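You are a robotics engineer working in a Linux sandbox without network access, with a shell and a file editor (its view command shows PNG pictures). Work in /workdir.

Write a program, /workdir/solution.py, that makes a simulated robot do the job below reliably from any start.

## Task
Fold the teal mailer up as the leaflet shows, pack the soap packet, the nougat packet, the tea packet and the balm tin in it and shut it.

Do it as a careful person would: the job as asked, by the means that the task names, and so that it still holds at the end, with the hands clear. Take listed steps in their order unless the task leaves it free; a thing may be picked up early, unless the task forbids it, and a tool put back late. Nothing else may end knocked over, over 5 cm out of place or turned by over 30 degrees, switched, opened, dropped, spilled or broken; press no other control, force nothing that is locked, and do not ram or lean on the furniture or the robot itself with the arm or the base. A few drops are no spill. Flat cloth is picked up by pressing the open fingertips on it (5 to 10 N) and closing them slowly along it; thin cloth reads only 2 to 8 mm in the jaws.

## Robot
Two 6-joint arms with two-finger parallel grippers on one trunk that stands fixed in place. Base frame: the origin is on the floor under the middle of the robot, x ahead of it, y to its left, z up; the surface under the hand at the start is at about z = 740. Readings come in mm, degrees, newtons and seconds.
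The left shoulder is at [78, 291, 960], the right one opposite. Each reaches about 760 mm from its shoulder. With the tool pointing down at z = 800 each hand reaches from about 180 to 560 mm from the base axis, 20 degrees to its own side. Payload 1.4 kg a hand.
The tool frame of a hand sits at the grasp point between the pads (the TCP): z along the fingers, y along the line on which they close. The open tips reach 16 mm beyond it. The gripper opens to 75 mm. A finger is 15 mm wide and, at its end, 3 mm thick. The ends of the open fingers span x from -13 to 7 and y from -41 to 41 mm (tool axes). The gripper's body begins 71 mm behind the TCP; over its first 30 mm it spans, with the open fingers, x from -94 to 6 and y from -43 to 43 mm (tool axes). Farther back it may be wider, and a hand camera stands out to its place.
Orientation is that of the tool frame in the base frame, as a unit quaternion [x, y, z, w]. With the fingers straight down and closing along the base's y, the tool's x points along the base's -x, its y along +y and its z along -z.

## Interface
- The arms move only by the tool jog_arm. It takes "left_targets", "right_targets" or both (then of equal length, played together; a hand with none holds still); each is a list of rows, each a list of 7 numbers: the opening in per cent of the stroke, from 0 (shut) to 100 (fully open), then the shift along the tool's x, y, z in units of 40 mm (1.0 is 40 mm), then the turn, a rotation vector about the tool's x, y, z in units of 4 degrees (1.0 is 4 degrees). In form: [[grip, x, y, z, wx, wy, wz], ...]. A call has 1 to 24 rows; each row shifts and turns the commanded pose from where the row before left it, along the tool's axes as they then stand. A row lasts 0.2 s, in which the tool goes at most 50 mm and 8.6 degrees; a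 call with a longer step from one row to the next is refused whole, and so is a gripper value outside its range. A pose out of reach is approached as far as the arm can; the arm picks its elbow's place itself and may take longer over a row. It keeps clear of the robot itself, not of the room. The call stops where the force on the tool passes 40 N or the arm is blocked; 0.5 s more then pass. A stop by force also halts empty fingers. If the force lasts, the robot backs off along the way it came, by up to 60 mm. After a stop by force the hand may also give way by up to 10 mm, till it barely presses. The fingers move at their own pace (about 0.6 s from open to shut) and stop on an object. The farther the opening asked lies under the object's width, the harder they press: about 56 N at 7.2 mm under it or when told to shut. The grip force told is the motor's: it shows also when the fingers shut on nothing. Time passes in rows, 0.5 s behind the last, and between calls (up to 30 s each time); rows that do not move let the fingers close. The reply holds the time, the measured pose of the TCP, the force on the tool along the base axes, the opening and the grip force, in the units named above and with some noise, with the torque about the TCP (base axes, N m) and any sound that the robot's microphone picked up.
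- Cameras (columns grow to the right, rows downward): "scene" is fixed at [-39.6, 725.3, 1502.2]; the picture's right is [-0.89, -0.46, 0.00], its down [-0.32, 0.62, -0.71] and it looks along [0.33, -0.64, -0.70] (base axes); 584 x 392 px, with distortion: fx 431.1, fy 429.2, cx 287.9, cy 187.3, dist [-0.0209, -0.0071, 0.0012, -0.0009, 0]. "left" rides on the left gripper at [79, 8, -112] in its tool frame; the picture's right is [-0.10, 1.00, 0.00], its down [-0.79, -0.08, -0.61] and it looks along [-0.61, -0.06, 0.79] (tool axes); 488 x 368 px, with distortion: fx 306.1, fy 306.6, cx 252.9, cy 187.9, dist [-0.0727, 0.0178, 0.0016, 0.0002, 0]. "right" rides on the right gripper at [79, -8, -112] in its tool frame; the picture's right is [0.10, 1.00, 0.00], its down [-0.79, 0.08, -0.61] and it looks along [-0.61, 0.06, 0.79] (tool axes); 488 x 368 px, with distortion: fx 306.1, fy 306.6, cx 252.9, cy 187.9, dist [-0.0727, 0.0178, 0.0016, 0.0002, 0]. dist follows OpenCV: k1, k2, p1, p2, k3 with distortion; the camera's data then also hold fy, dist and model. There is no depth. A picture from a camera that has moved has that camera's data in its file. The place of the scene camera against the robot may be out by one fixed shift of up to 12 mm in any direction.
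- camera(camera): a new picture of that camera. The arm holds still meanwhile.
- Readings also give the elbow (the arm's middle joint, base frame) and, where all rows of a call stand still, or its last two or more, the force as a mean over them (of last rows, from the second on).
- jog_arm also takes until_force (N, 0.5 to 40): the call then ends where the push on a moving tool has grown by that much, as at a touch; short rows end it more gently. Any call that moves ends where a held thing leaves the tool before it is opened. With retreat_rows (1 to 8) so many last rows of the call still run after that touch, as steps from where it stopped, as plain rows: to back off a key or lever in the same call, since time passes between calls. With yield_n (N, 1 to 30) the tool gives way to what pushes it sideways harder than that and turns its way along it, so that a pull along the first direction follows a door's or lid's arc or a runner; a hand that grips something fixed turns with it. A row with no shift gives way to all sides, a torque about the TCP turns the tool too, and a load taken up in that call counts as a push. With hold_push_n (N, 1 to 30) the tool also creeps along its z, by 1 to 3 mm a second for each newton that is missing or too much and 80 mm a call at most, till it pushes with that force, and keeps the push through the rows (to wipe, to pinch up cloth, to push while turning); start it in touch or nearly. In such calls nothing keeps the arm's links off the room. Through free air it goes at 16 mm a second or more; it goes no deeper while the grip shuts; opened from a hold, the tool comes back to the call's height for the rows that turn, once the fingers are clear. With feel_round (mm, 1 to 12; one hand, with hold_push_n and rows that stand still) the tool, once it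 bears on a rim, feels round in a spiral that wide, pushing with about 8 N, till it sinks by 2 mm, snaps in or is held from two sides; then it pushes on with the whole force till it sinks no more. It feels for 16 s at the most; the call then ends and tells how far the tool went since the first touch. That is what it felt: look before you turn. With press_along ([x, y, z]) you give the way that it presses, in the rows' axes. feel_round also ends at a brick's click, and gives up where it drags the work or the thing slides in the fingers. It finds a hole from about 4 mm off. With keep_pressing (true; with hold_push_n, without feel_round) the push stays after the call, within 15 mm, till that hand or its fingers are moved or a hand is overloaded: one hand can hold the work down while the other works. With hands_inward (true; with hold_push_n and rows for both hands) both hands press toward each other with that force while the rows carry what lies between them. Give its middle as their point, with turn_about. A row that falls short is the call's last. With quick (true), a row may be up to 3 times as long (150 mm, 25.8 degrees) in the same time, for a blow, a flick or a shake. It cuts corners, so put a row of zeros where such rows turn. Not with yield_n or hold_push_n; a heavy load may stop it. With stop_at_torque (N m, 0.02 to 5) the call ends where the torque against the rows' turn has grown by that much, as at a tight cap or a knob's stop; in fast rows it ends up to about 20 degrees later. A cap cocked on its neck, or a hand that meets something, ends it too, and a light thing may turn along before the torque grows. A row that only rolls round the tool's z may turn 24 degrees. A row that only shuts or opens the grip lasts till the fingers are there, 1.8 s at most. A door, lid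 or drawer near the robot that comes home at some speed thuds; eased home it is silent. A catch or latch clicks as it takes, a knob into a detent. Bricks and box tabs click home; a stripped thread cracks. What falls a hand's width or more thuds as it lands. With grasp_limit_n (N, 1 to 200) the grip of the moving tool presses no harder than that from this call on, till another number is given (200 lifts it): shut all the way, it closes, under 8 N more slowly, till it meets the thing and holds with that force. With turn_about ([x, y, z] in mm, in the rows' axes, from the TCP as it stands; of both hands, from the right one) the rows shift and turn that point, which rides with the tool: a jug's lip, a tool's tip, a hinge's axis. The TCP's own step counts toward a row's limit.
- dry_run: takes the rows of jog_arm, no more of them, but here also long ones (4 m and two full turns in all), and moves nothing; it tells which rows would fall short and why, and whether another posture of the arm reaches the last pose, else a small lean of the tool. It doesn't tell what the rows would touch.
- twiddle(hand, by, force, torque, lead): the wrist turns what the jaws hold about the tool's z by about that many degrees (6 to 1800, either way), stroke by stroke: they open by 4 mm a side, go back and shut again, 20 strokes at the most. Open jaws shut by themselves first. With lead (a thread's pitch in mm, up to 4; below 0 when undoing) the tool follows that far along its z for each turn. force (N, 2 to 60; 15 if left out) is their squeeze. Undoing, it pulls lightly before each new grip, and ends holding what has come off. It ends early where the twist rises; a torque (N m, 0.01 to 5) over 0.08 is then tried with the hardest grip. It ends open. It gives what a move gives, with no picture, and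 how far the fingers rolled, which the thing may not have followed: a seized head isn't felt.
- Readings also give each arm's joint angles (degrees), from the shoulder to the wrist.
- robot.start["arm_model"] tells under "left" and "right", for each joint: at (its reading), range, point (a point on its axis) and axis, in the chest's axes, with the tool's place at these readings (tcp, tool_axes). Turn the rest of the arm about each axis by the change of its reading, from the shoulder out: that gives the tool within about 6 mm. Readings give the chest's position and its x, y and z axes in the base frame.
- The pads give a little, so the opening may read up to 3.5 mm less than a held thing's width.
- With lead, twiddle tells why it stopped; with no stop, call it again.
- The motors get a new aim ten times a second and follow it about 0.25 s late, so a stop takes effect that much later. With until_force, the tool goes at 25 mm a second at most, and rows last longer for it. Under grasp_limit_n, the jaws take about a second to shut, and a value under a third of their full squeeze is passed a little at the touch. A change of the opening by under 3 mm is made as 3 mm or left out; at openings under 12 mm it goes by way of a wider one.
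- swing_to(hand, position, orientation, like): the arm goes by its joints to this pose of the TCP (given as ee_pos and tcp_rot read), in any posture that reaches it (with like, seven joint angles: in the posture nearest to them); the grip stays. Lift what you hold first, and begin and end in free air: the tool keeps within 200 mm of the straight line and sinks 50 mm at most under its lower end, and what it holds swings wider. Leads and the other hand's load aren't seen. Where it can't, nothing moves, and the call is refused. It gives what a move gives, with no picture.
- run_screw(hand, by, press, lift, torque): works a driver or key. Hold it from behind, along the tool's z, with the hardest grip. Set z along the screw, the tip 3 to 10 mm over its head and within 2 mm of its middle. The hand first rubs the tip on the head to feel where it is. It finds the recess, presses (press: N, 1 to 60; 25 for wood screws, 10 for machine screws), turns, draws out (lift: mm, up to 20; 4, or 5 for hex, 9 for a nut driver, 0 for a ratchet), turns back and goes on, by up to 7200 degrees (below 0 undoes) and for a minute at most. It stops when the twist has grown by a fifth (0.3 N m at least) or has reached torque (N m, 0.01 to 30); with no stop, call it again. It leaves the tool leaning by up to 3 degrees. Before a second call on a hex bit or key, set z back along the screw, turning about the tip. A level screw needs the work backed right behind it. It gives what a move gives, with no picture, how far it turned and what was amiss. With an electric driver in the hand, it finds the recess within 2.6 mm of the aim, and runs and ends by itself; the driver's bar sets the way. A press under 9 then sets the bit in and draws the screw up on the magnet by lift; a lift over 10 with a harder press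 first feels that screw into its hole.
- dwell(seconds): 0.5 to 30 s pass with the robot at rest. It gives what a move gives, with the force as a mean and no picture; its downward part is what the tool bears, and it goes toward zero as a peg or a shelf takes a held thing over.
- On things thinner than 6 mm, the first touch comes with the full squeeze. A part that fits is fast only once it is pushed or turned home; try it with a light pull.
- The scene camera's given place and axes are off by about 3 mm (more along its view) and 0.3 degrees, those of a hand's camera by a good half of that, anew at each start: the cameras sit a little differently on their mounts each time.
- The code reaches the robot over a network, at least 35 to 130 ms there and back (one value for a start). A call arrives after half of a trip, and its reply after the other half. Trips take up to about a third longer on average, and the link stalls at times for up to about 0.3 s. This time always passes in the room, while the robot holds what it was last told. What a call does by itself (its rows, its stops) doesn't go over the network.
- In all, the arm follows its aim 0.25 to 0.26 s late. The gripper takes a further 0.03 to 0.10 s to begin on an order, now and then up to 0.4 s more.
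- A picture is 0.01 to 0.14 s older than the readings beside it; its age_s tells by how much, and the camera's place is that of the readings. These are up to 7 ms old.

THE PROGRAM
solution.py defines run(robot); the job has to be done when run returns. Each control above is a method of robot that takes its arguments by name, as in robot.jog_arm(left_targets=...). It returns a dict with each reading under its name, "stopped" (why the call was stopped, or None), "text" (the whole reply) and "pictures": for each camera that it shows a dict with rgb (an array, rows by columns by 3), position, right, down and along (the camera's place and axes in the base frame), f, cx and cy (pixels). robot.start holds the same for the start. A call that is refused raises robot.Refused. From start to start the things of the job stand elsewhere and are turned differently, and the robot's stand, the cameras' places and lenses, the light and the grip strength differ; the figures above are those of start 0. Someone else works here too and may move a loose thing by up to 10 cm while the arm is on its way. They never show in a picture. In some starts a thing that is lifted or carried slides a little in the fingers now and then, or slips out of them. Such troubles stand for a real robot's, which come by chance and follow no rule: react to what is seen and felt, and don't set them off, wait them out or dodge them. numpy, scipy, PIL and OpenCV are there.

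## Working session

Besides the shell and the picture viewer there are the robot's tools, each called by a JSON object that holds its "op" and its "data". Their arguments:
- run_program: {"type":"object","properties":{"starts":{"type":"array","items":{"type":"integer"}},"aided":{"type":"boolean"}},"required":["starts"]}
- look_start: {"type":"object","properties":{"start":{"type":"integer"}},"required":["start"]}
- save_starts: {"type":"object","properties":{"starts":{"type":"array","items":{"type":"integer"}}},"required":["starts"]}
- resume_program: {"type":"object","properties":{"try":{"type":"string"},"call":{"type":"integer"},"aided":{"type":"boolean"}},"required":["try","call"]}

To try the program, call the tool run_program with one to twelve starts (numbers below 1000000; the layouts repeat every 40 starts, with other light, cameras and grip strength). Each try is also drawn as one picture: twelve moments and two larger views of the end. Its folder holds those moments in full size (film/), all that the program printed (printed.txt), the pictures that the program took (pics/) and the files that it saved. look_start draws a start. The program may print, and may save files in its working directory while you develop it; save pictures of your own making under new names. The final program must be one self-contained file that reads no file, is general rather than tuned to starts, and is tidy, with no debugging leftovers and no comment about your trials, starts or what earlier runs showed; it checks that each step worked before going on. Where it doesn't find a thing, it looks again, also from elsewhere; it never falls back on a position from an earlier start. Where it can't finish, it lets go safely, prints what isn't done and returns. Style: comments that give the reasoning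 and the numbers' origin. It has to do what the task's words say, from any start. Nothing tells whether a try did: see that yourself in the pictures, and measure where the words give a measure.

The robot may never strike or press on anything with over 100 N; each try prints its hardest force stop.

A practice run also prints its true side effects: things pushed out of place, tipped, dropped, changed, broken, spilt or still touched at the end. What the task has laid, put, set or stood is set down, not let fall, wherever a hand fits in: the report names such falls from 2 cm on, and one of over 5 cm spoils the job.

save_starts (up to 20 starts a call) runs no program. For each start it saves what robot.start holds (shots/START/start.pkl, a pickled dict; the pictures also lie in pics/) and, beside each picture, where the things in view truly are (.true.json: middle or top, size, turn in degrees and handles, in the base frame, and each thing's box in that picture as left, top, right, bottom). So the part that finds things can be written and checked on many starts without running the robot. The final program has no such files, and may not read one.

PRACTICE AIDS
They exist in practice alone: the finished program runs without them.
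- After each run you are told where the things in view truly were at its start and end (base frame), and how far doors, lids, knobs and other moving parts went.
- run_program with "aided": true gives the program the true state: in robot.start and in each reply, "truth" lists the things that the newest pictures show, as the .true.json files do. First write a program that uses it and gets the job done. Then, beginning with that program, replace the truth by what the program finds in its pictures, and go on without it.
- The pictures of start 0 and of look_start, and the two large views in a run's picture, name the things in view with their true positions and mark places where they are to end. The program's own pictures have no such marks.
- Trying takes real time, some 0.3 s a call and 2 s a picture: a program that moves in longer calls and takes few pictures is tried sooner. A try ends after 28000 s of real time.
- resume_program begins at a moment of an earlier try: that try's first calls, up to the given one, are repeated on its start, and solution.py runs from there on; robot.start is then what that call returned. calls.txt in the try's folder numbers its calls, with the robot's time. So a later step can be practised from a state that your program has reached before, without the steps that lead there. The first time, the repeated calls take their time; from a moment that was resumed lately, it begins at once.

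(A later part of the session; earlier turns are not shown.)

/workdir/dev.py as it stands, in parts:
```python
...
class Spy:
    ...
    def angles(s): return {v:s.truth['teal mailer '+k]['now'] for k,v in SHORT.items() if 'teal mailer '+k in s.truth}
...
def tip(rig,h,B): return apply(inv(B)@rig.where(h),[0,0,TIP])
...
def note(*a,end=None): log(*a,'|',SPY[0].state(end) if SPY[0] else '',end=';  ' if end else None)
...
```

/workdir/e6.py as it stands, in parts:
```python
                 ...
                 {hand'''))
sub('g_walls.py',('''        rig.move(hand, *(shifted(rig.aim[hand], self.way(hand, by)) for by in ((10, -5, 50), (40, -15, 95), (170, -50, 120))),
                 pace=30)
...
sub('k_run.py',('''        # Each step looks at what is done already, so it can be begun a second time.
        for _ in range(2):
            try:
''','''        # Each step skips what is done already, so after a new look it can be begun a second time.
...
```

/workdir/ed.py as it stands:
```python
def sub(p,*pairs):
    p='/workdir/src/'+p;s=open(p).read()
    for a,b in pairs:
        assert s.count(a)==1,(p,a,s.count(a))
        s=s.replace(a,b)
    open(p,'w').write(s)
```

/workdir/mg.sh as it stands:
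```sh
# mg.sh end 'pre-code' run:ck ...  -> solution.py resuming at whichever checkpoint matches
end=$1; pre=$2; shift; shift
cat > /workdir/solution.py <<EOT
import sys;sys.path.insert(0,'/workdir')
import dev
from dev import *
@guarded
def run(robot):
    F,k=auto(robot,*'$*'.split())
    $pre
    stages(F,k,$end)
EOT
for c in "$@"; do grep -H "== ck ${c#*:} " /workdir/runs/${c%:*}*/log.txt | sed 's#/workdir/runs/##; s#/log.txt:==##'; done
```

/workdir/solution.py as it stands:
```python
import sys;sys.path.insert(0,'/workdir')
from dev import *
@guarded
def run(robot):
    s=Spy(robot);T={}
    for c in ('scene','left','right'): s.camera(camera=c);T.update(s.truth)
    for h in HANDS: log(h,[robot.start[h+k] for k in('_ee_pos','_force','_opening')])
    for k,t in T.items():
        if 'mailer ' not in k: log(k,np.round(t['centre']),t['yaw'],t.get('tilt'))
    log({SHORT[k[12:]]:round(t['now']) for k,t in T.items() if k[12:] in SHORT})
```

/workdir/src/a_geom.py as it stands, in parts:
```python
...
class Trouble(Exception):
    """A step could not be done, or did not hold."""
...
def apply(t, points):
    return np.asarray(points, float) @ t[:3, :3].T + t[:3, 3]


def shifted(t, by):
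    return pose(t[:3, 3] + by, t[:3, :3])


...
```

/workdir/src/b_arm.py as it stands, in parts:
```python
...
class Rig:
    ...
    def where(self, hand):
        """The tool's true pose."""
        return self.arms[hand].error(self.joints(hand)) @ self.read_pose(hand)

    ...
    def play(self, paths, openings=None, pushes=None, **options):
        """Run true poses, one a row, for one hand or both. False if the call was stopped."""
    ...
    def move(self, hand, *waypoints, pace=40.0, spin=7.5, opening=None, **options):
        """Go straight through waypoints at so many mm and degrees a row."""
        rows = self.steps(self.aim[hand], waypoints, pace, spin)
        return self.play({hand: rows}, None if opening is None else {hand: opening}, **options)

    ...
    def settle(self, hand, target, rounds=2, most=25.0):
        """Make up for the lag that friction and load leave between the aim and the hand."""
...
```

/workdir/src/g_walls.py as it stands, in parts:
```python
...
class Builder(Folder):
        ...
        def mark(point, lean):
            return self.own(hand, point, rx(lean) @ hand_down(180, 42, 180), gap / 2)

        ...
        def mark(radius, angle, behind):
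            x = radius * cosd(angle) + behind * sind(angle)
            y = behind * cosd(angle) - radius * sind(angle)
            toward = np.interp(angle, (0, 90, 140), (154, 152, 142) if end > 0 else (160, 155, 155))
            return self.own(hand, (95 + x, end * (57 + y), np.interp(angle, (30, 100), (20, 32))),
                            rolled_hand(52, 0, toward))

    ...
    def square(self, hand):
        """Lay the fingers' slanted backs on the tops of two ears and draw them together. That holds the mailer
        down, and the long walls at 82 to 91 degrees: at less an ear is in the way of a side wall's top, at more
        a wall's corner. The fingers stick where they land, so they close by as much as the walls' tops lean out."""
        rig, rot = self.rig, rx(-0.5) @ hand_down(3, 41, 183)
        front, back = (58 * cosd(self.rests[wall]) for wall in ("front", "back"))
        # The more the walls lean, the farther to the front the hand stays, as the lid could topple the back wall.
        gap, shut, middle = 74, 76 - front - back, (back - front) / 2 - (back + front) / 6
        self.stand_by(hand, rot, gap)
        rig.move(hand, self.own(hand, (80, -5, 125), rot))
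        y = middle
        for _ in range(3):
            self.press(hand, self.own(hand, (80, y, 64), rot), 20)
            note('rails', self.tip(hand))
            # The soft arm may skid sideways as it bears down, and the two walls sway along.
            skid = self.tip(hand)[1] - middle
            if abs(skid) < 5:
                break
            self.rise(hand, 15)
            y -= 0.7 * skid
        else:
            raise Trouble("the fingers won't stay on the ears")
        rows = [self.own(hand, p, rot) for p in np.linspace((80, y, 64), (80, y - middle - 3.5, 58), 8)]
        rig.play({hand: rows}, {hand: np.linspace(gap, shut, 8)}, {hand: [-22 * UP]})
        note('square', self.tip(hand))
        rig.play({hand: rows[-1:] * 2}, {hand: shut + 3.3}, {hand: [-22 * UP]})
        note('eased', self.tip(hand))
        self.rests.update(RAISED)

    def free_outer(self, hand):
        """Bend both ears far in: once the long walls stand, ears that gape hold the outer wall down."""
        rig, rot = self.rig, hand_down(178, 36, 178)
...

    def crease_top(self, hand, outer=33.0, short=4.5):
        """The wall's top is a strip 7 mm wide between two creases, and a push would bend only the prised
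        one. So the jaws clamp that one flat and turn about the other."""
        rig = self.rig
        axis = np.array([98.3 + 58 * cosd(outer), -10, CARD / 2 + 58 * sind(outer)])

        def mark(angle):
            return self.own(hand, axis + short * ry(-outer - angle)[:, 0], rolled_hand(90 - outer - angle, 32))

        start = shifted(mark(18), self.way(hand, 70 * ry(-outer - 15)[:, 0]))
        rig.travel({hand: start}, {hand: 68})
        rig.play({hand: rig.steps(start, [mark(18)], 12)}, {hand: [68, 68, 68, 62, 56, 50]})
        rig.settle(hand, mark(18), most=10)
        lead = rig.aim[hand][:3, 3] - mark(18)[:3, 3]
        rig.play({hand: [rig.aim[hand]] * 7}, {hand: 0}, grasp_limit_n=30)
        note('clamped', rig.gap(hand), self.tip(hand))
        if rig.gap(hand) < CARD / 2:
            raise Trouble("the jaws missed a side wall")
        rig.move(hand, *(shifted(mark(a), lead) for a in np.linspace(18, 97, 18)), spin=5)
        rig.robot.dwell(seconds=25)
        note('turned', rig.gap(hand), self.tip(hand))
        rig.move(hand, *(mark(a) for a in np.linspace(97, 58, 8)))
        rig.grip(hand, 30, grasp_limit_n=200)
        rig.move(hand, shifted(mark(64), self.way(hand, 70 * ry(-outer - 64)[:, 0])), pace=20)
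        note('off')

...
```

{"op": "resume_program", "data": {"try": "129_start190", "call": 591, "aided": true}}

```text
start 190: the program ran to its end; ended at 953 s after 3 calls; force stops 1, the hardest at 103 N; side effects: welcome mailer left front ear is still touched; welcome mailer right side is still touched; welcome mailer right inner is still touched; welcome mailer left side is still touched; welcome mailer left inner is still touched; picture: runs/131_start190/film.png
truly, at the start (base frame, mm): teal mailer middle [485.0, -80.0, 741.0], turned -117.0 degrees; soap packet middle [414.0, 153.0, 751.0], turned 66.0 degrees; teal mailer inside top [488.0, -82.0, 743.0], turned -117.0 degrees; nougat packet middle [668.0, 181.0, 750.0], turned -177.0 degrees; tea packet middle [608.0, -344.0, 751.0], turned -141.0 degrees; balm tin middle [531.0, -495.0, 751.0], turned 113.0 degrees; teal mailer left front ear middle [463.0, 65.0, 741.0], turned to -0.0 degrees (shut 90.0, open 0.0); teal mailer front wall middle [408.0, -41.0, 741.0], turned to 0.0 degrees (shut 90.0, open 0.0); teal mailer left outer wall middle [542.0, 34.0, 741.0], turned to -0.0 degrees (shut 90.0, open 0.0); teal mailer left wall top middle [557.0, 63.0, 741.0], turned to 0.0 degrees (shut 90.0, open 0.0); teal mailer right front ear middle [355.0, -149.0, 741.0], turned to -0.0 degrees (shut 90.0, open 0.0); teal mailer left inner wall middle [571.0, 91.0, 741.0], turned to 0.0 degrees (shut 90.0, open 0.0); teal mailer right outer wall middle [427.0, -194.0, 741.0], turned to -0.0 degrees (shut 90.0, open 0.0); teal mailer left back ear middle [614.0, -11.0, 741.0], turned to 0.0 degrees (shut 90.0, open 0.0); teal mailer back wall middle [561.0, -119.0, 741.0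], turned to -0.0 degrees (shut 90.0, open 0.0); teal mailer right wall top middle [412.0, -223.0, 741.0], turned to 0.0 degrees (shut 90.0, open 0.0)
truly, at the end (base frame, mm): teal mailer middle [464.0, 19.0, 746.0], turned -93.0 degrees; balm tin middle [531.0, -495.0, 751.0], turned 113.0 degrees; teal mailer right front ear middle [430.0, -73.0, 777.0], turned to 89.9 degrees (shut 90.0, open 0.0); teal mailer left front ear middle [438.0, 120.0, 769.0], turned to 81.7 degrees (shut 90.0, open 0.0); teal mailer right outer wall middle [460.0, -78.0, 780.0], turned to 90.4 degrees (shut 90.0, open 0.0); teal mailer right inner wall middle [461.0, -71.0, 783.0], turned to 119.7 degrees (shut 90.0, open 0.0); teal mailer left outer wall middle [470.0, 146.0, 742.0], turned to 2.8 degrees (shut 90.0, open 0.0); teal mailer right wall top middle [461.0, -73.0, 810.0], turned to 59.8 degrees (shut 90.0, open 0.0); teal mailer left wall top middle [472.0, 179.0, 742.0], turned to -0.5 degrees (shut 90.0, open 0.0); teal mailer left back ear middle [503.0, 122.0, 770.0], turned to 71.2 degrees (shut 90.0, open 0.0); teal mailer left inner wall middle [473.0, 209.0, 750.0], turned to 15.3 degrees (shut 90.0, open 0.0); teal mailer front wall middle [409.0, 23.0, 775.0], turned to 91.5 degrees (shut 90.0, open 0.0); teal mailer right lid wing middle [522.0, -87.0, 864.0], turned to 0.1 degrees (shut 90.0, open 0.0); teal mailer back wall middle [522.0, 18.0, 775.0], turned to 87.6 degrees (shut 90.0, open 0.0); teal mailer left lid wing middle [531.0, 129.0, 855.0], turned to 0.0 degrees (shut 90.0, open 0.0); teal mailer lid middle [526.0, 21.0, 858.0], turned to 0.2 degrees (shut 90.0, open 0.0)
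truly, parts that move: teal mailer left front ear turns from 90 (shut) to 0 (open) degrees: -0 at the start, -0 to 83.2 on the way, 81.7 at the end; teal mailer front wall turns from 90 (shut) to 0 (open) degrees: 0 at the start, 0 to 91.6 on the way, 91.5 at the end; teal mailer left outer wall turns from 90 (shut) to 0 (open) degrees: -0 at the start, -0 to 4 on the way, 2.8 at the end; teal mailer left wall top turns from 90 (shut) to 0 (open) degrees: 0 at the start, -0.5 to 0 on the way, -0.5 at the end; teal mailer right front ear turns from 90 (shut) to 0 (open) degrees: -0 at the start, -0 to 90.2 on the way, 89.9 at the end; teal mailer left inner wall turns from 90 (shut) to 0 (open) degrees: 0 at the start, 0 to 19.7 on the way, 15.3 at the end; teal mailer right outer wall turns from 90 (shut) to 0 (open) degrees: -0 at the start, -0 to 90.4 on the way, 90.4 at the end; teal mailer left back ear turns from 90 (shut) to 0 (open) degrees: 0 at the start, 0 to 76.1 on the way, 71.2 at the end
```

```bash
cd /workdir && ls -d runs/13*; for d in $(ls -d runs/13[0-9]_start190); do cat $d/log.txt; done; python - <<'EOF'
import cv2,glob,numpy as np
rows=[]
for d in sorted(glob.glob('/workdir/runs/13?_start190')):
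    f=sorted(glob.glob(d+'/pics/*.png'))[-3:]
    if f: rows.append(np.hstack([cv2.resize(cv2.imread(x),(520,380)) for x in f]))
cv2.imwrite('/workdir/m.png',np.vstack(rows))
EOF
```

```text
runs/130_start190
runs/131_start190
left [[455.3, 119.3, 785.9], [2.9, 2.3, 17.8], 47.0]
right [[435.0, -82.9, 769.7], [1.5, -5.7, 2.8], 27.0]
teal mailer [451.   4. 742.] -87.0 0
soap packet [491. 472. 751.] 111.0 0
nougat packet [380. 473. 750.] -152.0 0
tea packet [ 377. -464.  751.] -119.0 0
balm tin [ 531. -495.  751.] 113.0 0
{'rfe': 90, 'ro': 90, 'ri': 112, 'lbe': 76, 'rt': 57, 'lo': 4, 'rbe': 90, 'lfe': 75, 'lt': 0, 'lw': 0, 'li': 20, 'F': 92, 'B': 88, 'rw': 0, 'lid': 0}
wall 2
left [[441.4, 127.3, 757.3], [0.4, 0.1, 0.2], 47.0]
right [[439.4, -71.2, 779.2], [3.8, 2.0, -0.6], 8.2]
teal mailer [464.  19. 746.] -93.0 2
balm tin [ 531. -495.  751.] 113.0 0
{'rfe': 90, 'lfe': 82, 'ro': 90, 'ri': 120, 'lo': 3, 'rt': 60, 'lt': 0, 'lbe': 71, 'li': 15, 'F': 92, 'rw': 0, 'B': 88, 'lw': 0, 'lid': 0}
wall 2
```

View /workdir/m.png

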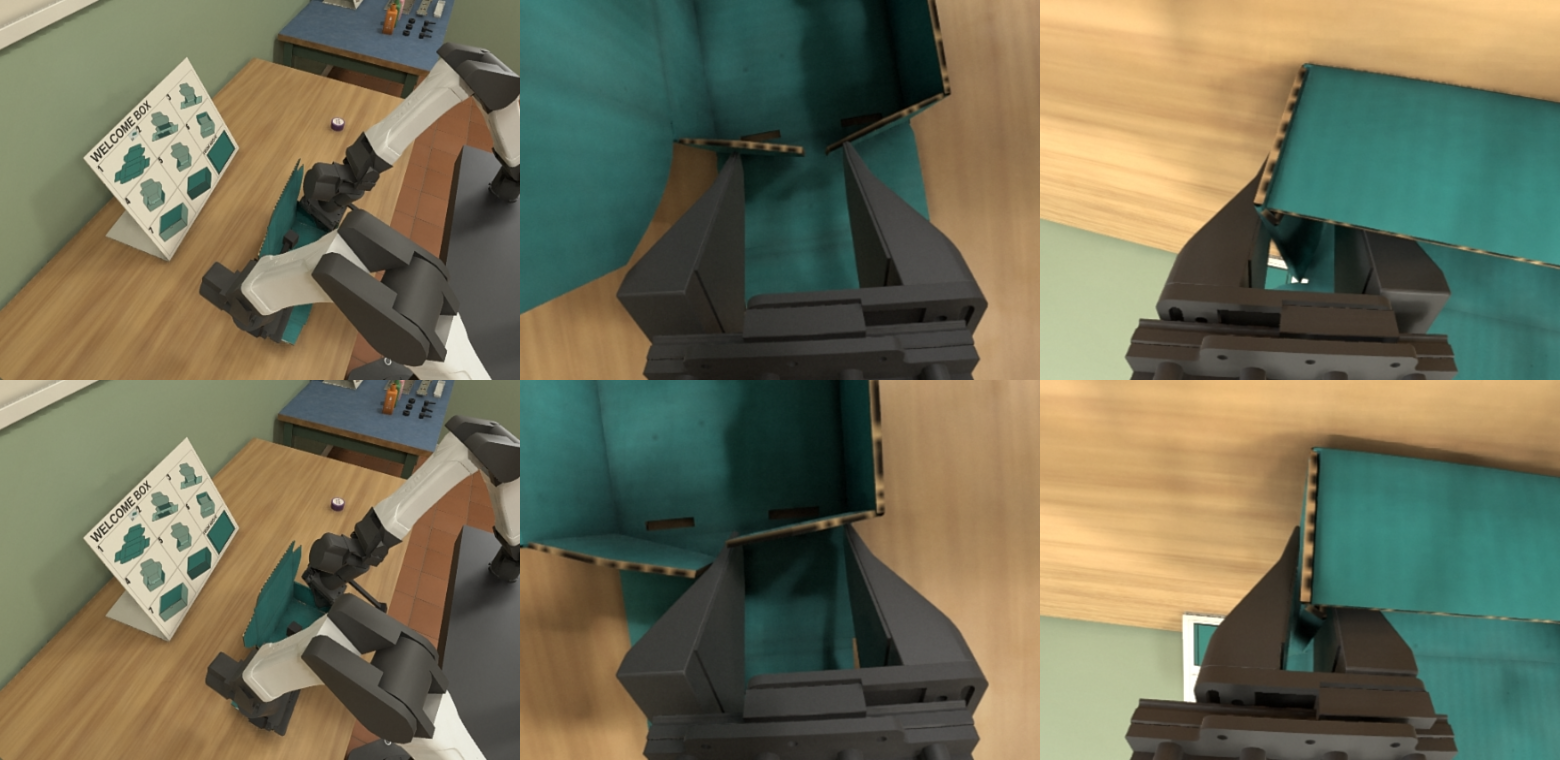

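```bash
cd /workdir && cat > e9.py <<'EOF'
from ed import sub
sub('g_walls.py',
("""        rig.settle(hand, mark(18), most=10)
        lead = rig.aim[hand][:3, 3] - mark(18)[:3, 3]
        rig.play({hand: [rig.aim[hand]] * 7}, {hand: 0}, grasp_limit_n=30)
        note('clamped', rig.gap(hand), self.tip(hand))
        if rig.gap(hand) < CARD / 2:
            raise Trouble("the jaws missed a side wall")
        rig.move(hand, *(shifted(mark(a), lead) for a in np.linspace(18, 97, 18)), spin=5)
        rig.robot.dwell(seconds=25)
""","""        for _ in range(3):
            rig.settle(hand, mark(18), most=10)
            lead = rig.aim[hand][:3, 3] - mark(18)[:3, 3]
            rig.play({hand: [rig.aim[hand]] * 7}, {hand: 0}, grasp_limit_n=30)
            note('clamped', rig.gap(hand), self.tip(hand))
            if rig.gap(hand) < CARD / 2:
                raise Trouble("the jaws missed a side wall")
            swing = [shifted(mark(a), lead) for a in np.linspace(18, 97, 18)]
            rig.move(hand, *swing, spin=5)
            # Jaws that have caught both creases raise the whole wall, which drags the tips some 35 mm off the axis.
            if np.linalg.norm(apply(rig.where(hand), (0, 0, TIP)) - apply(mark(97), (0, 0, TIP))) < 16:
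                break
            note('dragged', rig.gap(hand), self.tip(hand))
            short += 2.5
            rig.move(hand, *swing[::-1], spin=5)
            rig.play({hand: [swing[0]] * 4 + [mark(18)] * 3}, {hand: 30})
        else:
            raise Trouble("a side wall's top won't bend")
        rig.robot.dwell(seconds=25)
"""))
EOF
python e9.py && sh mg.sh 10 "" 129_start190:9
```

```text
129_start190 ck 9 at call 531 t=840
```

{"op": "resume_program", "data": {"try": "129_start190", "call": 531, "aided": true}}

```text
start 190: the program ran to its end; ended at 1157 s after 146 calls; force stops 0; side effects: none; picture: runs/132_start190/film.png
truly, at the start (base frame, mm): teal mailer middle [485.0, -80.0, 741.0], turned -117.0 degrees; soap packet middle [414.0, 153.0, 751.0], turned 66.0 degrees; teal mailer inside top [488.0, -82.0, 743.0], turned -117.0 degrees; nougat packet middle [668.0, 181.0, 750.0], turned -177.0 degrees; tea packet middle [608.0, -344.0, 751.0], turned -141.0 degrees; balm tin middle [531.0, -495.0, 751.0], turned 113.0 degrees; teal mailer left front ear middle [463.0, 65.0, 741.0], turned to -0.0 degrees (shut 90.0, open 0.0); teal mailer front wall middle [408.0, -41.0, 741.0], turned to 0.0 degrees (shut 90.0, open 0.0); teal mailer left outer wall middle [542.0, 34.0, 741.0], turned to -0.0 degrees (shut 90.0, open 0.0); teal mailer left wall top middle [557.0, 63.0, 741.0], turned to 0.0 degrees (shut 90.0, open 0.0); teal mailer right front ear middle [355.0, -149.0, 741.0], turned to -0.0 degrees (shut 90.0, open 0.0); teal mailer left inner wall middle [571.0, 91.0, 741.0], turned to 0.0 degrees (shut 90.0, open 0.0); teal mailer right outer wall middle [427.0, -194.0, 741.0], turned to -0.0 degrees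 (shut 90.0, open 0.0); teal mailer left back ear middle [614.0, -11.0, 741.0], turned to 0.0 degrees (shut 90.0, open 0.0); teal mailer back wall middle [561.0, -119.0, 741.0], turned to -0.0 degrees (shut 90.0, open 0.0); teal mailer right wall top middle [412.0, -223.0, 741.0], turned to 0.0 degrees (shut 90.0, open 0.0)
truly, at the end (base frame, mm): teal mailer middle [454.0, 3.0, 741.0], turned -92.0 degrees; teal mailer inside top [458.0, 3.0, 743.0], turned -92.0 degrees; nougat packet middle [380.0, 473.0, 750.0], turned -152.0 degrees; tea packet middle [377.0, -464.0, 751.0], turned -119.0 degrees; balm tin middle [531.0, -495.0, 751.0], turned 113.0 degrees; teal mailer right lid wing middle [509.0, -107.0, 855.0], turned to 0.1 degrees (shut 90.0, open 0.0); teal mailer right wall top middle [451.0, -92.0, 799.0], turned to 93.7 degrees (shut 90.0, open 0.0); teal mailer left lid wing middle [516.0, 109.0, 855.0], turned to -0.6 degrees (shut 90.0, open 0.0); teal mailer left wall top middle [458.0, 98.0, 800.0], turned to 87.5 degrees (shut 90.0, open 0.0); teal mailer tuck flap middle [506.0, 1.0, 934.0], turned to 16.1 degrees (shut 90.0, open 0.0); teal mailer right outer wall middle [451.0, -95.0, 771.0], turned to 89.5 degrees (shut 90.0, open 0.0); teal mailer right inner wall middle [451.0, -88.0, 771.0], turned to 85.6 degrees (shut 90.0, open 0.0); teal mailer left outer wall middle [458.0, 101.0, 771.0], turned to 89.5 degrees (shut 90.0, open 0.0); teal mailer left inner wall middle [458.0, 94.0, 771.0], turned to 91.8 degrees (shut 90.0, open 0.0); teal mailer front wall middle [398.0, 5.0, 770.0], turned to 89.4 degrees (shut 90.0, open 0.0); teal mailer lid middle [512.0, 1.0, 854.0], turned to -0.3 degrees (shut 90.0, open 0.0)
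truly, parts that move: teal mailer left front ear turns from 90 (shut) to 0 (open) degrees: -0 at the start, -12.9 to 153.7 on the way, 89.5 at the end; teal mailer front wall turns from 90 (shut) to 0 (open) degrees: 0 at the start, 0 to 141 on the way, 89.4 at the end; teal mailer left outer wall turns from 90 (shut) to 0 (open) degrees: -0 at the start, -0.1 to 90 on the way, 89.5 at the end; teal mailer left wall top turns from 90 (shut) to 0 (open) degrees: 0 at the start, 0 to 98.2 on the way, 87.5 at the end; teal mailer right front ear turns from 90 (shut) to 0 (open) degrees: -0 at the start, -12.9 to 137.4 on the way, 89.5 at the end; teal mailer left inner wall turns from 90 (shut) to 0 (open) degrees: 0 at the start, 0 to 109.1 on the way, 91.8 at the end; teal mailer right outer wall turns from 90 (shut) to 0 (open) degrees: -0 at the start, -0.1 to 90.4 on the way, 89.5 at the end; teal mailer left back ear turns from 90 (shut) to 0 (open) degrees: 0 at the start, -17.6 to 162.4 on the way, 89.5 at the end
```

```bash
cd /workdir && cut -c1-150 runs/132_start190/log.txt | head -40
```

```text
resumed 129_start190 9
pin [13.8 -4.7  2.3] [ 0.2 -0.7 16.9] | #534 F=76 B=73 lfe=77 rfe=80 lbe=71 rbe=73 lo=36 ro=37 ri=24 x=451 y=7 yaw=-92
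rails [-90.2  -0.8  53.5] | #537 F=78 lfe=72 lo=18 li=22
square [-94.7  -0.   45.4] | #538 F=86 B=89 lfe=68 lbe=63 rbe=81 lo=9 ro=27
eased [-94.7   0.5  46.4] | #539 F=84 B=86 rbe=77 lo=13
clamped 2.5 [148.1  -9.3  37.8] | #545 rbe=81 ro=38 rt=12 ri=1
turned 2.8 [142.7  -8.9  41.5] | #547 lfe=66 rt=90 y=5
off | #550 ro=32 rt=52 ri=10
    [175.  33.  36.  54.] [177.  -8.  36.] 35.5 | #552 
down [102.2  -8.9  19.4] | #565 lfe=65 rfe=90 lbe=60 rbe=90 lo=11 ro=90 rt=96 ri=64
pinched 0 8.8 [99.2 -5.9 19.6] | #566 rt=71 ri=110
    [101.5  30.   13.    0. ] [105. -10.  26.] 12.5 | #567 
again 8.5 | #568 
   #570 heard: click, click
slid [100.1  -9.3  11.5] 9.5 | #570 rt=80 ri=100
off | #573 
seat [81.8  1.2 57.1] | #576 lfe=59 lbe=54 lo=6 rt=91 ri=90 x=453 y=3
SEE [455.   2.] -90.7 err 2 -1 0.4 lfe~78 lo~0 ro~91 0.93 | #591 T=12 lfe=62 ri=87
seat [82.5 -0.3 58. ] | #594 F=88 B=89 rt=93
ears in [-46.6   2.3  34.5] | #601 F=89 B=90 lfe=134 lbe=143 lo=16
spread [-41.5   4.   35.9] | #602 B=88 lfe=154 lbe=162
off | #603 lfe=90
    [234.  14.   0.  54.] [-235.  -11.   15.] 0.0 | #606 rt=95
    [204.4   5.    0.   54. ] [-206.   -8.    7.] 0.0 | #607 
    [ 83.2 100.9   0.   54. ] [-87. -10. 100.] 0.0 | #609 lo=84 lt=5 li=31
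    [190.  70.   0.  54.] [-190.  -10.   71.] 0.0 | #610 lo=40 lt=1 li=23
SEE [455.   1.] -91.4 err 2 -2 0.3 lfe~78 lo~40 0.90 | #624 T=16
seat [80.2 -1.5 57.7] | #627 lbe=93
clamped 2.5 [-148.8  -10.5   34.9] | #632 lo=34 lt=8 li=9
turned 2.5 [-140.7  -11.2   37.7] | #634 lt=85 li=13 ri=86
off | #637 lo=30 lt=49 li=17
    [175.  33.  36.  54.] [-176.   -8.   34.] 36.5 | #639 
down [-99.7 -10.5  14.1] | #651 lbe=89 lo=89 lt=98 li=61
pinched 0 8.5 [-94.4  -8.9  19.5] | #652 lt=72 li=108
    [101.5  30.   13.    0. ] [-101.  -11.   26.] 12.5 | #653 lt=69
again 8.5 | #654 lt=71
   #656 heard: click, click
slid [-94.5 -10.8  12.2] 9.5 | #656 lt=81 li=100
off | #659 
seat [-80.5  -2.4  56.6] | #662 lt=87 li=93
```

```bash
cd /workdir && sh mg.sh 10 "Job.crease_top.__defaults__=(33.0,1.5)" 129_start190:9
```

```text
129_start190 ck 9 at call 531 t=840
```

{"op": "resume_program", "data": {"try": "129_start190", "call": 531, "aided": true}}

```text
start 190: the program ran to its end; ended at 1161 s after 149 calls; force stops 0; side effects: none; picture: runs/133_start190/film.png
truly, at the start (base frame, mm): teal mailer middle [485.0, -80.0, 741.0], turned -117.0 degrees; soap packet middle [414.0, 153.0, 751.0], turned 66.0 degrees; teal mailer inside top [488.0, -82.0, 743.0], turned -117.0 degrees; nougat packet middle [668.0, 181.0, 750.0], turned -177.0 degrees; tea packet middle [608.0, -344.0, 751.0], turned -141.0 degrees; balm tin middle [531.0, -495.0, 751.0], turned 113.0 degrees; teal mailer left front ear middle [463.0, 65.0, 741.0], turned to -0.0 degrees (shut 90.0, open 0.0); teal mailer front wall middle [408.0, -41.0, 741.0], turned to 0.0 degrees (shut 90.0, open 0.0); teal mailer left outer wall middle [542.0, 34.0, 741.0], turned to -0.0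 degrees (shut 90.0, open 0.0); teal mailer left wall top middle [557.0, 63.0, 741.0], turned to 0.0 degrees (shut 90.0, open 0.0); teal mailer right front ear middle [355.0, -149.0, 741.0], turned to -0.0 degrees (shut 90.0, open 0.0); teal mailer left inner wall middle [571.0, 91.0, 741.0], turned to 0.0 degrees (shut 90.0, open 0.0); teal mailer right outer wall middle [427.0, -194.0, 741.0], turned to -0.0 degrees (shut 90.0, open 0.0); teal mailer left back ear middle [614.0, -11.0, 741.0], turned to 0.0 degrees (shut 90.0, open 0.0); teal mailer back wall middle [561.0, -119.0, 741.0], turned to -0.0 degrees (shut 90.0, open 0.0); teal mailer right wall top middle [412.0, -223.0, 741.0], turned to 0.0 degrees (shut 90.0, open 0.0)
truly, at the end (base frame, mm): teal mailer middle [452.0, 3.0, 741.0], turned -92.0 degrees; teal mailer inside top [456.0, 3.0, 743.0], turned -92.0 degrees; nougat packet middle [380.0, 473.0, 750.0], turned -152.0 degrees; tea packet middle [377.0, -464.0, 751.0], turned -119.0 degrees; balm tin middle [531.0, -495.0, 751.0], turned 113.0 degrees; teal mailer right lid wing middle [506.0, -107.0, 855.0], turned to 0.1 degrees (shut 90.0, open 0.0); teal mailer right wall top middle [448.0, -92.0, 799.0], turned to 93.6 degrees (shut 90.0, open 0.0); teal mailer left wall top middle [456.0, 99.0, 799.0], turned to 91.0 degrees (shut 90.0, open 0.0); teal mailer left lid wing middle [515.0, 109.0, 855.0], turned to 0.0 degrees (shut 90.0, open 0.0); teal mailer tuck flap middle [506.0, 1.0, 934.0], turned to 15.8 degrees (shut 90.0, open 0.0); teal mailer right outer wall middle [448.0, -95.0, 771.0], turned to 89.5 degrees (shut 90.0, open 0.0); teal mailer right inner wall middle [448.0, -88.0, 771.0], turned to 85.6 degrees (shut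 90.0, open 0.0); teal mailer left outer wall middle [456.0, 102.0, 771.0], turned to 89.5 degrees (shut 90.0, open 0.0); teal mailer left inner wall middle [456.0, 95.0, 771.0], turned to 88.3 degrees (shut 90.0, open 0.0); teal mailer front wall middle [395.0, 6.0, 770.0], turned to 89.4 degrees (shut 90.0, open 0.0); teal mailer lid middle [511.0, 1.0, 854.0], turned to -1.1 degrees (shut 90.0, open 0.0)
truly, parts that move: teal mailer left front ear turns from 90 (shut) to 0 (open) degrees: -0 at the start, -0 to 156.4 on the way, 89.5 at the end; teal mailer front wall turns from 90 (shut) to 0 (open) degrees: 0 at the start, 0 to 92.2 on the way, 89.4 at the end; teal mailer left outer wall turns from 90 (shut) to 0 (open) degrees: -0 at the start, -0 to 90.2 on the way, 89.5 at the end; teal mailer left wall top turns from 90 (shut) to 0 (open) degrees: 0 at the start, 0 to 98.3 on the way, 91 at the end; teal mailer right front ear turns from 90 (shut) to 0 (open) degrees: -0 at the start, -0 to 90 on the way, 89.5 at the end; teal mailer left inner wall turns from 90 (shut) to 0 (open) degrees: 0 at the start, 0 to 106.5 on the way, 88.3 at the end; teal mailer right outer wall turns from 90 (shut) to 0 (open) degrees: -0 at the start, -0 to 90.4 on the way, 89.5 at the end; teal mailer left back ear turns from 90 (shut) to 0 (open) degrees: 0 at the start, 0 to 160.4 on the way, 89.5 at the end
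```

```bash
cd /workdir && grep -v "^    \[" runs/133_start190/log.txt | cut -c1-150 | head -50
```

```text
resumed 129_start190 9
pin [14.1 -4.5  2.2] [ 0.5  1.1 18.1] | #534 F=76 B=73 lfe=77 rfe=80 lbe=71 rbe=73 lo=36 ro=37 ri=24 x=451 y=7 yaw=-92
rails [-91.    0.8  54.4] | #537 F=80 B=72 lo=20 li=20
square [-95.2  -1.7  45.7] | #538 F=92 B=86 lfe=64 rfe=88 lbe=66 rbe=77 lo=1 ro=29
eased [-95.   -1.8  46.3] | #539 F=90 B=84 rfe=85 rbe=74 lo=5
clamped 2.8 [144.5 -10.7  37.7] | #546 rfe=86 rbe=79 ro=41 rt=9 ri=0
turned 2.5 [146.4 -10.1  38.4] | #548 lfe=62 rbe=77 ro=34 rt=88 ri=8
off | #551 ro=28 rt=51 ri=10 y=5
down [102.4  -7.8  20.5] | #563 rfe=90 rbe=90 lo=3 ro=90 rt=95 ri=65
pinched 0 8.5 [99.2 -5.7 20.6] | #564 lfe=60 rt=69 ri=111
again 8.5 | #566 lbe=63 ri=111
slid [ 99.7 -10.6  10.8] 9.5 | #568 rt=79 ri=101
   #571 heard: click, click
again 8.5 | #571 
slid [ 99.8 -11.   10.2] 9.5 | #573 lfe=59
off | #576 lbe=61 ri=99
seat [81.1 -0.4 58.4] | #579 rt=83 ri=96 y=3
SEE [452.   2.] -91.9 err 2 -1 0.2 lfe~78 rfe~82 lo~0 ro~90 rt~53 ri~70 0.93 | #594 T=12 rt=85 ri=95
seat [80.8 -1.2 58.5] | #597 B=88 rt=89 ri=91
ears in [-48.7   1.5  34.4] | #604 B=89 lfe=138 lbe=140 lo=13 rt=91 ri=89
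spread [-42.4   2.4  37.3] | #605 F=90 lfe=156 lbe=160 rt=93 ri=87
off | #606 lid=-2 lfe=91
SEE [455.   2.] -91.9 err 4 -2 -0.0 lfe~78 0.90 | #627 T=16
seat [81.3 -1.3 57.9] | #630 
clamped 2.5 [-148.   -10.3   32.9] | #634 lo=33 lt=9 li=10
turned 2.5 [-142.2  -10.3   36.2] | #636 lbe=92 lt=89
off | #639 lt=52 li=17
down [-99.4 -12.1  13.8] | #654 lfe=89 lbe=89 lo=89 lt=98 li=62
pinched 0 8.5 [-94.1 -11.1  16.3] | #655 lt=74 li=106 ri=86
again 8.5 | #657 
   #659 heard: click, click
slid [-93.9 -11.   14.4] 9.5 | #659 lt=80
off | #662 li=99
seat [-78.4  -2.3  55.7] | #665 lt=91 li=89
SEE [455.   2.] -92.7 err 3 -2 -0.4 lfe~78 lo~91 lt~53 li~74 0.93 | #680 
== ck 10 at call 680 t=1161
wall 411
```

```bash
cd /workdir && sh mg.sh 10 "Job.crease_top.__defaults__=(33.0,-1.5)" 129_start190:9
```

```text
129_start190 ck 9 at call 531 t=840
```

{"op": "resume_program", "data": {"try": "129_start190", "call": 531, "aided": true}}

```text
start 190: the program ran to its end; ended at 1325 s after 232 calls; force stops 0; side effects: none; picture: runs/134_start190/film.png
truly, at the start (base frame, mm): teal mailer middle [485.0, -80.0, 741.0], turned -117.0 degrees; soap packet middle [414.0, 153.0, 751.0], turned 66.0 degrees; teal mailer inside top [488.0, -82.0, 743.0], turned -117.0 degrees; nougat packet middle [668.0, 181.0, 750.0], turned -177.0 degrees; tea packet middle [608.0, -344.0, 751.0], turned -141.0 degrees; balm tin middle [531.0, -495.0, 751.0], turned 113.0 degrees; teal mailer left front ear middle [463.0, 65.0, 741.0], turned to -0.0 degrees (shut 90.0, open 0.0); teal mailer front wall middle [408.0, -41.0, 741.0], turned to 0.0 degrees (shut 90.0, open 0.0); teal mailer left outer wall middle [542.0, 34.0, 741.0], turned to -0.0 degrees (shut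 90.0, open 0.0); teal mailer left wall top middle [557.0, 63.0, 741.0], turned to 0.0 degrees (shut 90.0, open 0.0); teal mailer right front ear middle [355.0, -149.0, 741.0], turned to -0.0 degrees (shut 90.0, open 0.0); teal mailer left inner wall middle [571.0, 91.0, 741.0], turned to 0.0 degrees (shut 90.0, open 0.0); teal mailer right outer wall middle [427.0, -194.0, 741.0], turned to -0.0 degrees (shut 90.0, open 0.0); teal mailer left back ear middle [614.0, -11.0, 741.0], turned to 0.0 degrees (shut 90.0, open 0.0); teal mailer back wall middle [561.0, -119.0, 741.0], turned to -0.0 degrees (shut 90.0, open 0.0); teal mailer right wall top middle [412.0, -223.0, 741.0], turned to 0.0 degrees (shut 90.0, open 0.0)
truly, at the end (base frame, mm): teal mailer middle [454.0, -5.0, 741.0], turned -94.0 degrees; teal mailer inside top [458.0, -5.0, 743.0], turned -94.0 degrees; nougat packet middle [380.0, 473.0, 750.0], turned -152.0 degrees; tea packet middle [377.0, -464.0, 751.0], turned -119.0 degrees; balm tin middle [531.0, -495.0, 751.0], turned 113.0 degrees; teal mailer right lid wing middle [506.0, -116.0, 855.0], turned to -0.8 degrees (shut 90.0, open 0.0); teal mailer right wall top middle [449.0, -100.0, 800.0], turned to 88.9 degrees (shut 90.0, open 0.0); teal mailer left wall top middle [460.0, 90.0, 799.0], turned to 93.6 degrees (shut 90.0, open 0.0); teal mailer left lid wing middle [520.0, 100.0, 855.0], turned to -1.2 degrees (shut 90.0, open 0.0); teal mailer tuck flap middle [508.0, -8.0, 934.0], turned to 14.8 degrees (shut 90.0, open 0.0); teal mailer right outer wall middle [448.0, -103.0, 771.0], turned to 89.5 degrees (shut 90.0, open 0.0); teal mailer right inner wall middle [449.0, -96.0, 771.0], turned to 90.4 degrees (shut 90.0,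 open 0.0); teal mailer left outer wall middle [461.0, 94.0, 771.0], turned to 89.5 degrees (shut 90.0, open 0.0); teal mailer left inner wall middle [460.0, 87.0, 771.0], turned to 85.7 degrees (shut 90.0, open 0.0); teal mailer lid middle [513.0, -8.0, 854.0], turned to -0.8 degrees (shut 90.0, open 0.0); teal mailer front wall middle [398.0, -1.0, 770.0], turned to 89.7 degrees (shut 90.0, open 0.0)
truly, parts that move: teal mailer left front ear turns from 90 (shut) to 0 (open) degrees: -0 at the start, -0 to 158.7 on the way, 89.5 at the end; teal mailer front wall turns from 90 (shut) to 0 (open) degrees: 0 at the start, 0 to 92.4 on the way, 89.7 at the end; teal mailer left outer wall turns from 90 (shut) to 0 (open) degrees: -0 at the start, -0 to 90 on the way, 89.5 at the end; teal mailer left wall top turns from 90 (shut) to 0 (open) degrees: 0 at the start, 0 to 98.2 on the way, 93.6 at the end; teal mailer right front ear turns from 90 (shut) to 0 (open) degrees: -0 at the start, -0 to 131.8 on the way, 89.5 at the end; teal mailer left inner wall turns from 90 (shut) to 0 (open) degrees: 0 at the start, 0 to 101.9 on the way, 85.7 at the end; teal mailer right outer wall turns from 90 (shut) to 0 (open) degrees: -0 at the start, -0 to 90.4 on the way, 89.5 at the end; teal mailer left back ear turns from 90 (shut) to 0 (open) degrees: 0 at the start, 0 to 159.1 on the way, 89.5 at the end
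```

```bash
cd /workdir && grep -v "^    \[" runs/134_start190/log.txt | cut -c1-130 | head -50
```

```text
resumed 129_start190 9
pin [13.8 -4.9  2.3] [ 0.1  0.7 17. ] | #534 F=76 B=73 lfe=77 rfe=80 lbe=71 rbe=73 lo=36 ro=37 ri=24 x=451 y=7 yaw=-92
rails [-90.   -0.6  53.4] | #537 F=79 lfe=72 lo=18 li=23
square [-94.3  -0.2  45.5] | #538 F=86 B=88 lfe=68 lbe=64 rbe=81 lo=10 li=21 ro=29
eased [-94.2   0.1  46.3] | #539 F=85 B=86 rbe=77 lo=14
clamped 2.8 [139.9  -6.6  37.6] | #545 rbe=82 ro=45 rt=4 ri=1
dragged 6.0 [107.7   1.1  54.7] | #546 lfe=62 rfe=90 lbe=61 rbe=90 lo=10 ro=90 rt=36 x=456 y=4 yaw=-89
clamped 2.8 [144.   -9.2  38.8] | #550 rfe=82 rbe=84 ro=45 rt=7 ri=-2
dragged 5.8 [111.6  -2.7  55.4] | #551 lfe=54 rfe=107 lbe=58 rbe=90 lo=4 ro=90 rt=38 x=460 y=1 yaw=-87
clamped 2.8 [144.1 -10.5  39.1] | #556 lfe=52 rfe=85 lbe=53 rbe=88 lo=1 ro=47 rt=2 ri=-1 y=-1
dragged 8.2 [117.8   1.3  53. ] | #557 lfe=48 rfe=132 lbe=50 rbe=90 ro=90 rt=37 x=468 y=-3 yaw=-84
TROUBLE a side wall's top won't bend | #559 rfe=84 lbe=46 ro=44 rt=11 ri=5 x=464 y=-5 yaw=-86
SEE [451.   2.] -90.6 err 1 1 -0.4 lfe~78 rbe~91 lo~7 ro~43 rt~-2 ri~23 0.91 | #576 lfe=62 rfe=80 rbe=75 lo=12 ro=47 rt=13 ri=7 x=
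pin [14.2 -4.7  2.2] [-0.5 -0.8 19. ] | #579 F=83 B=77 lbe=57
rails [-86.9  -5.3  50.4] | #582 lfe=59
square [-88.1  -5.   47. ] | #583 F=92 B=78 lfe=57 rfe=88 lo=1 ro=45
eased [-87.6  -5.6  47. ] | #584 F=92 B=76
clamped 33.8 [143.6  -9.6  32.5] | #591 lbe=55 rbe=73 rt=10 ri=1
   #592 stopped: stopped in row 18 (right hand): the held thing left the tool; the commanded pose is now the measured one
turned 2.5 [145.4  -5.4  42.3] | #596 lfe=48 lbe=48 ro=37 rt=84 ri=10 y=-1
off | #599 ro=39 rt=48 ri=7
   #613 stopped: stopped in row 2 (right hand): the held thing left the tool; the commanded pose is now the measured one
   #618 stopped: stopped in row 2 (right hand): the held thing left the tool; the commanded pose is now the measured one
down [101.6 -14.9  17.4] | #621 lfe=55 lbe=51 rbe=90 lo=3 ro=90 rt=58 ri=102 x=455 yaw=-93
pinched 0 8.5 [ 99.4 -10.9  18.1] | #622 rfe=90 lbe=50 rt=62 ri=118
again 9.0 | #624 
slid [ 99.4 -12.3  12.5] 9.8 | #626 lbe=48 rt=67 tilt=0
again 9.0 | #629 rt=70 ri=110
slid [ 99.7 -13.2  11.4] 9.8 | #631 lfe=52 tilt=0
again 9.0 | #634 ri=110
slid [100.2 -13.9  10.6] 9.8 | #636 y=-3 tilt=0
again 9.0 | #639 ri=110
slid [100.2 -15.    9.7] 9.8 | #641 lfe=48 lbe=45 rt=72 x=453 tilt=0
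again 9.0 | #644 
slid [101.  -11.6  13.4] 9.8 | #646 tilt=0
again 9.0 | #649 rt=74
slid [100.8 -11.5  12.8] 9.8 | #651 lfe=47 tilt=0
again 8.8 | #654 
slid [100.9 -11.1  12. ] 9.8 | #656 tilt=0
off | #659 tilt=2
   #662 heard: click, click
seat [81.5  0.7 58.2] | #662 lfe=44 lbe=41 rt=82 ri=98 tilt=0
SEE [453.  -5.] -93.2 err -0 -1 -0.2 T~24 lfe~78 rfe~82 ro~90 rt~53 ri~73 0.92 | #677 T=12
seat [80.9 -1.7 59.7] | #680 F=90 B=88 lbe=57
ears in [-48.    0.6  34.8] | #687 B=89 lfe=140 lbe=137 lo=11 rt=83
spread [-41.4   2.4  36.2] | #688 B=89 lfe=159 lbe=159 ri=96
off | #689 lfe=96
SEE [458.  -5.] -92.9 err 4 -1 0.5 lfe~78 lo~37 0.90 | #710 T=15
seat [81.3 -1.3 59. ] | #713 lbe=95 rt=85
clamped 2.5 [-145.3  -10.2   32.2] | #717 lo=34 lt=14 li=3
```

```bash
cd /workdir && cat > e10.py <<'EOF'
from ed import sub
sub('g_walls.py',
("""        start = shifted(mark(18), self.way(hand, 70 * ry(-outer - 15)[:, 0]))
""","""        def turns(*angles):
            \"\"\"Jaws that have caught both creases raise the whole wall, which drags the tips off the axis.\"\"\"
            rig.move(hand, *(shifted(mark(a), lead) for a in np.linspace(*angles, 6)[1:]), spin=5)
            off = np.linalg.norm(apply(rig.where(hand), (0, 0, TIP)) - apply(mark(angles[1]), (0, 0, TIP)))
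            note('  off axis', round(off))
            return off < 14     # it is up to 8 mm when the crease gives

        start = shifted(mark(18), self.way(hand, 70 * ry(-outer - 15)[:, 0]))
"""),
("""        for _ in range(3):
            rig.settle(hand, mark(18), most=10)""","""        for _ in range(2):
            rig.settle(hand, mark(18), most=10)"""),
("""            swing = [shifted(mark(a), lead) for a in np.linspace(18, 97, 18)]
            rig.move(hand, *swing, spin=5)
            # Jaws that have caught both creases raise the whole wall, which drags the tips some 35 mm off the axis.
            if np.linalg.norm(apply(rig.where(hand), (0, 0, TIP)) - apply(mark(97), (0, 0, TIP))) < 16:
                break
            note('dragged', rig.gap(hand), self.tip(hand))
            short += 2.5
            rig.move(hand, *swing[::-1], spin=5)
            rig.play({hand: [swing[0]] * 4 + [mark(18)] * 3}, {hand: 30})
""","""            if all(turns(a, a + 20) for a in (17, 37, 57, 77)):
                break
            rig.move(hand, shifted(mark(18), lead), spin=5)
            short += 4
            rig.play({hand: [rig.aim[hand]] * 4 + [mark(18)] * 3}, {hand: 30})
"""),
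("outer=33.0, short=4.5","outer=33.0, short=4.8"))
EOF
python e10.py && sh mg.sh 10 "Job.crease_top.__defaults__=(33.0,-1.0)" 129_start190:9
```

```text
129_start190 ck 9 at call 531 t=840
```

{"op": "resume_program", "data": {"try": "129_start190", "call": 531, "aided": true}}

```text
start 190: the program ran to its end; ended at 1428 s after 299 calls; force stops 0; side effects: none; picture: runs/135_start190/film.png
truly, at the start (base frame, mm): teal mailer middle [485.0, -80.0, 741.0], turned -117.0 degrees; soap packet middle [414.0, 153.0, 751.0], turned 66.0 degrees; teal mailer inside top [488.0, -82.0, 743.0], turned -117.0 degrees; nougat packet middle [668.0, 181.0, 750.0], turned -177.0 degrees; tea packet middle [608.0, -344.0, 751.0], turned -141.0 degrees; balm tin middle [531.0, -495.0, 751.0], turned 113.0 degrees; teal mailer left front ear middle [463.0, 65.0, 741.0], turned to -0.0 degrees (shut 90.0, open 0.0); teal mailer front wall middle [408.0, -41.0, 741.0], turned to 0.0 degrees (shut 90.0, open 0.0); teal mailer left outer wall middle [542.0, 34.0, 741.0], turned to -0.0 degrees (shut 90.0, open 0.0); teal mailer left wall top middle [557.0, 63.0, 741.0], turned to 0.0 degrees (shut 90.0, open 0.0); teal mailer right front ear middle [355.0, -149.0, 741.0], turned to -0.0 degrees (shut 90.0, open 0.0); teal mailer left inner wall middle [571.0, 91.0, 741.0], turned to 0.0 degrees (shut 90.0, open 0.0); teal mailer right outer wall middle [427.0, -194.0, 741.0], turned to -0.0 degrees (shut 90.0, open 0.0); teal mailer left back ear middle [614.0, -11.0, 741.0], turned to 0.0 degrees (shut 90.0, open 0.0); teal mailer back wall middle [561.0, -119.0, 741.0], turned to -0.0 degrees (shut 90.0, open 0.0); teal mailer right wall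 top middle [412.0, -223.0, 741.0], turned to 0.0 degrees (shut 90.0, open 0.0)
truly, at the end (base frame, mm): teal mailer middle [440.0, 2.0, 741.0], turned -94.0 degrees; soap packet middle [491.0, 472.0, 751.0], turned 111.0 degrees; teal mailer inside top [444.0, 1.0, 743.0], turned -94.0 degrees; tea packet middle [377.0, -464.0, 751.0], turned -119.0 degrees; balm tin middle [531.0, -495.0, 751.0], turned 113.0 degrees; teal mailer right lid wing middle [491.0, -110.0, 855.0], turned to -1.1 degrees (shut 90.0, open 0.0); teal mailer right wall top middle [433.0, -93.0, 799.0], turned to 93.6 degrees (shut 90.0, open 0.0); teal mailer left lid wing middle [505.0, 106.0, 855.0], turned to 0.0 degrees (shut 90.0, open 0.0); teal mailer left wall top middle [447.0, 97.0, 800.0], turned to 89.1 degrees (shut 90.0, open 0.0); teal mailer tuck flap middle [494.0, -2.0, 934.0], turned to 12.4 degrees (shut 90.0, open 0.0); teal mailer right outer wall middle [433.0, -97.0, 771.0], turned to 89.5 degrees (shut 90.0, open 0.0); teal mailer right inner wall middle [434.0, -89.0, 771.0], turned to 85.6 degrees (shut 90.0, open 0.0); teal mailer left outer wall middle [447.0, 100.0, 771.0], turned to 89.5 degrees (shut 90.0, open 0.0); teal mailer left inner wall middle [446.0, 93.0, 771.0], turned to 90.2 degrees (shut 90.0, open 0.0); teal mailer lid middle [498.0, -2.0, 854.0], turned to -0.5 degrees (shut 90.0, open 0.0); teal mailer front wall middle [383.0, 6.0, 770.0], turned to 89.7 degrees (shut 90.0, open 0.0)
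truly, parts that move: teal mailer left front ear turns from 90 (shut) to 0 (open) degrees: -0 at the start, -0 to 157.6 on the way, 89.5 at the end; teal mailer front wall turns from 90 (shut) to 0 (open) degrees: 0 at the start, 0 to 92.4 on the way, 89.7 at the end; teal mailer left outer wall turns from 90 (shut) to 0 (open) degrees: -0 at the start, -0 to 90 on the way, 89.5 at the end; teal mailer left wall top turns from 90 (shut) to 0 (open) degrees: 0 at the start, -0.7 to 98.2 on the way, 89.1 at the end; teal mailer right front ear turns from 90 (shut) to 0 (open) degrees: -0 at the start, -0 to 90 on the way, 89.5 at the end; teal mailer left inner wall turns from 90 (shut) to 0 (open) degrees: 0 at the start, 0 to 110.8 on the way, 90.2 at the end; teal mailer right outer wall turns from 90 (shut) to 0 (open) degrees: -0 at the start, -0 to 90.4 on the way, 89.5 at the end; teal mailer left back ear turns from 90 (shut) to 0 (open) degrees: 0 at the start, 0 to 160.5 on the way, 89.5 at the end
```

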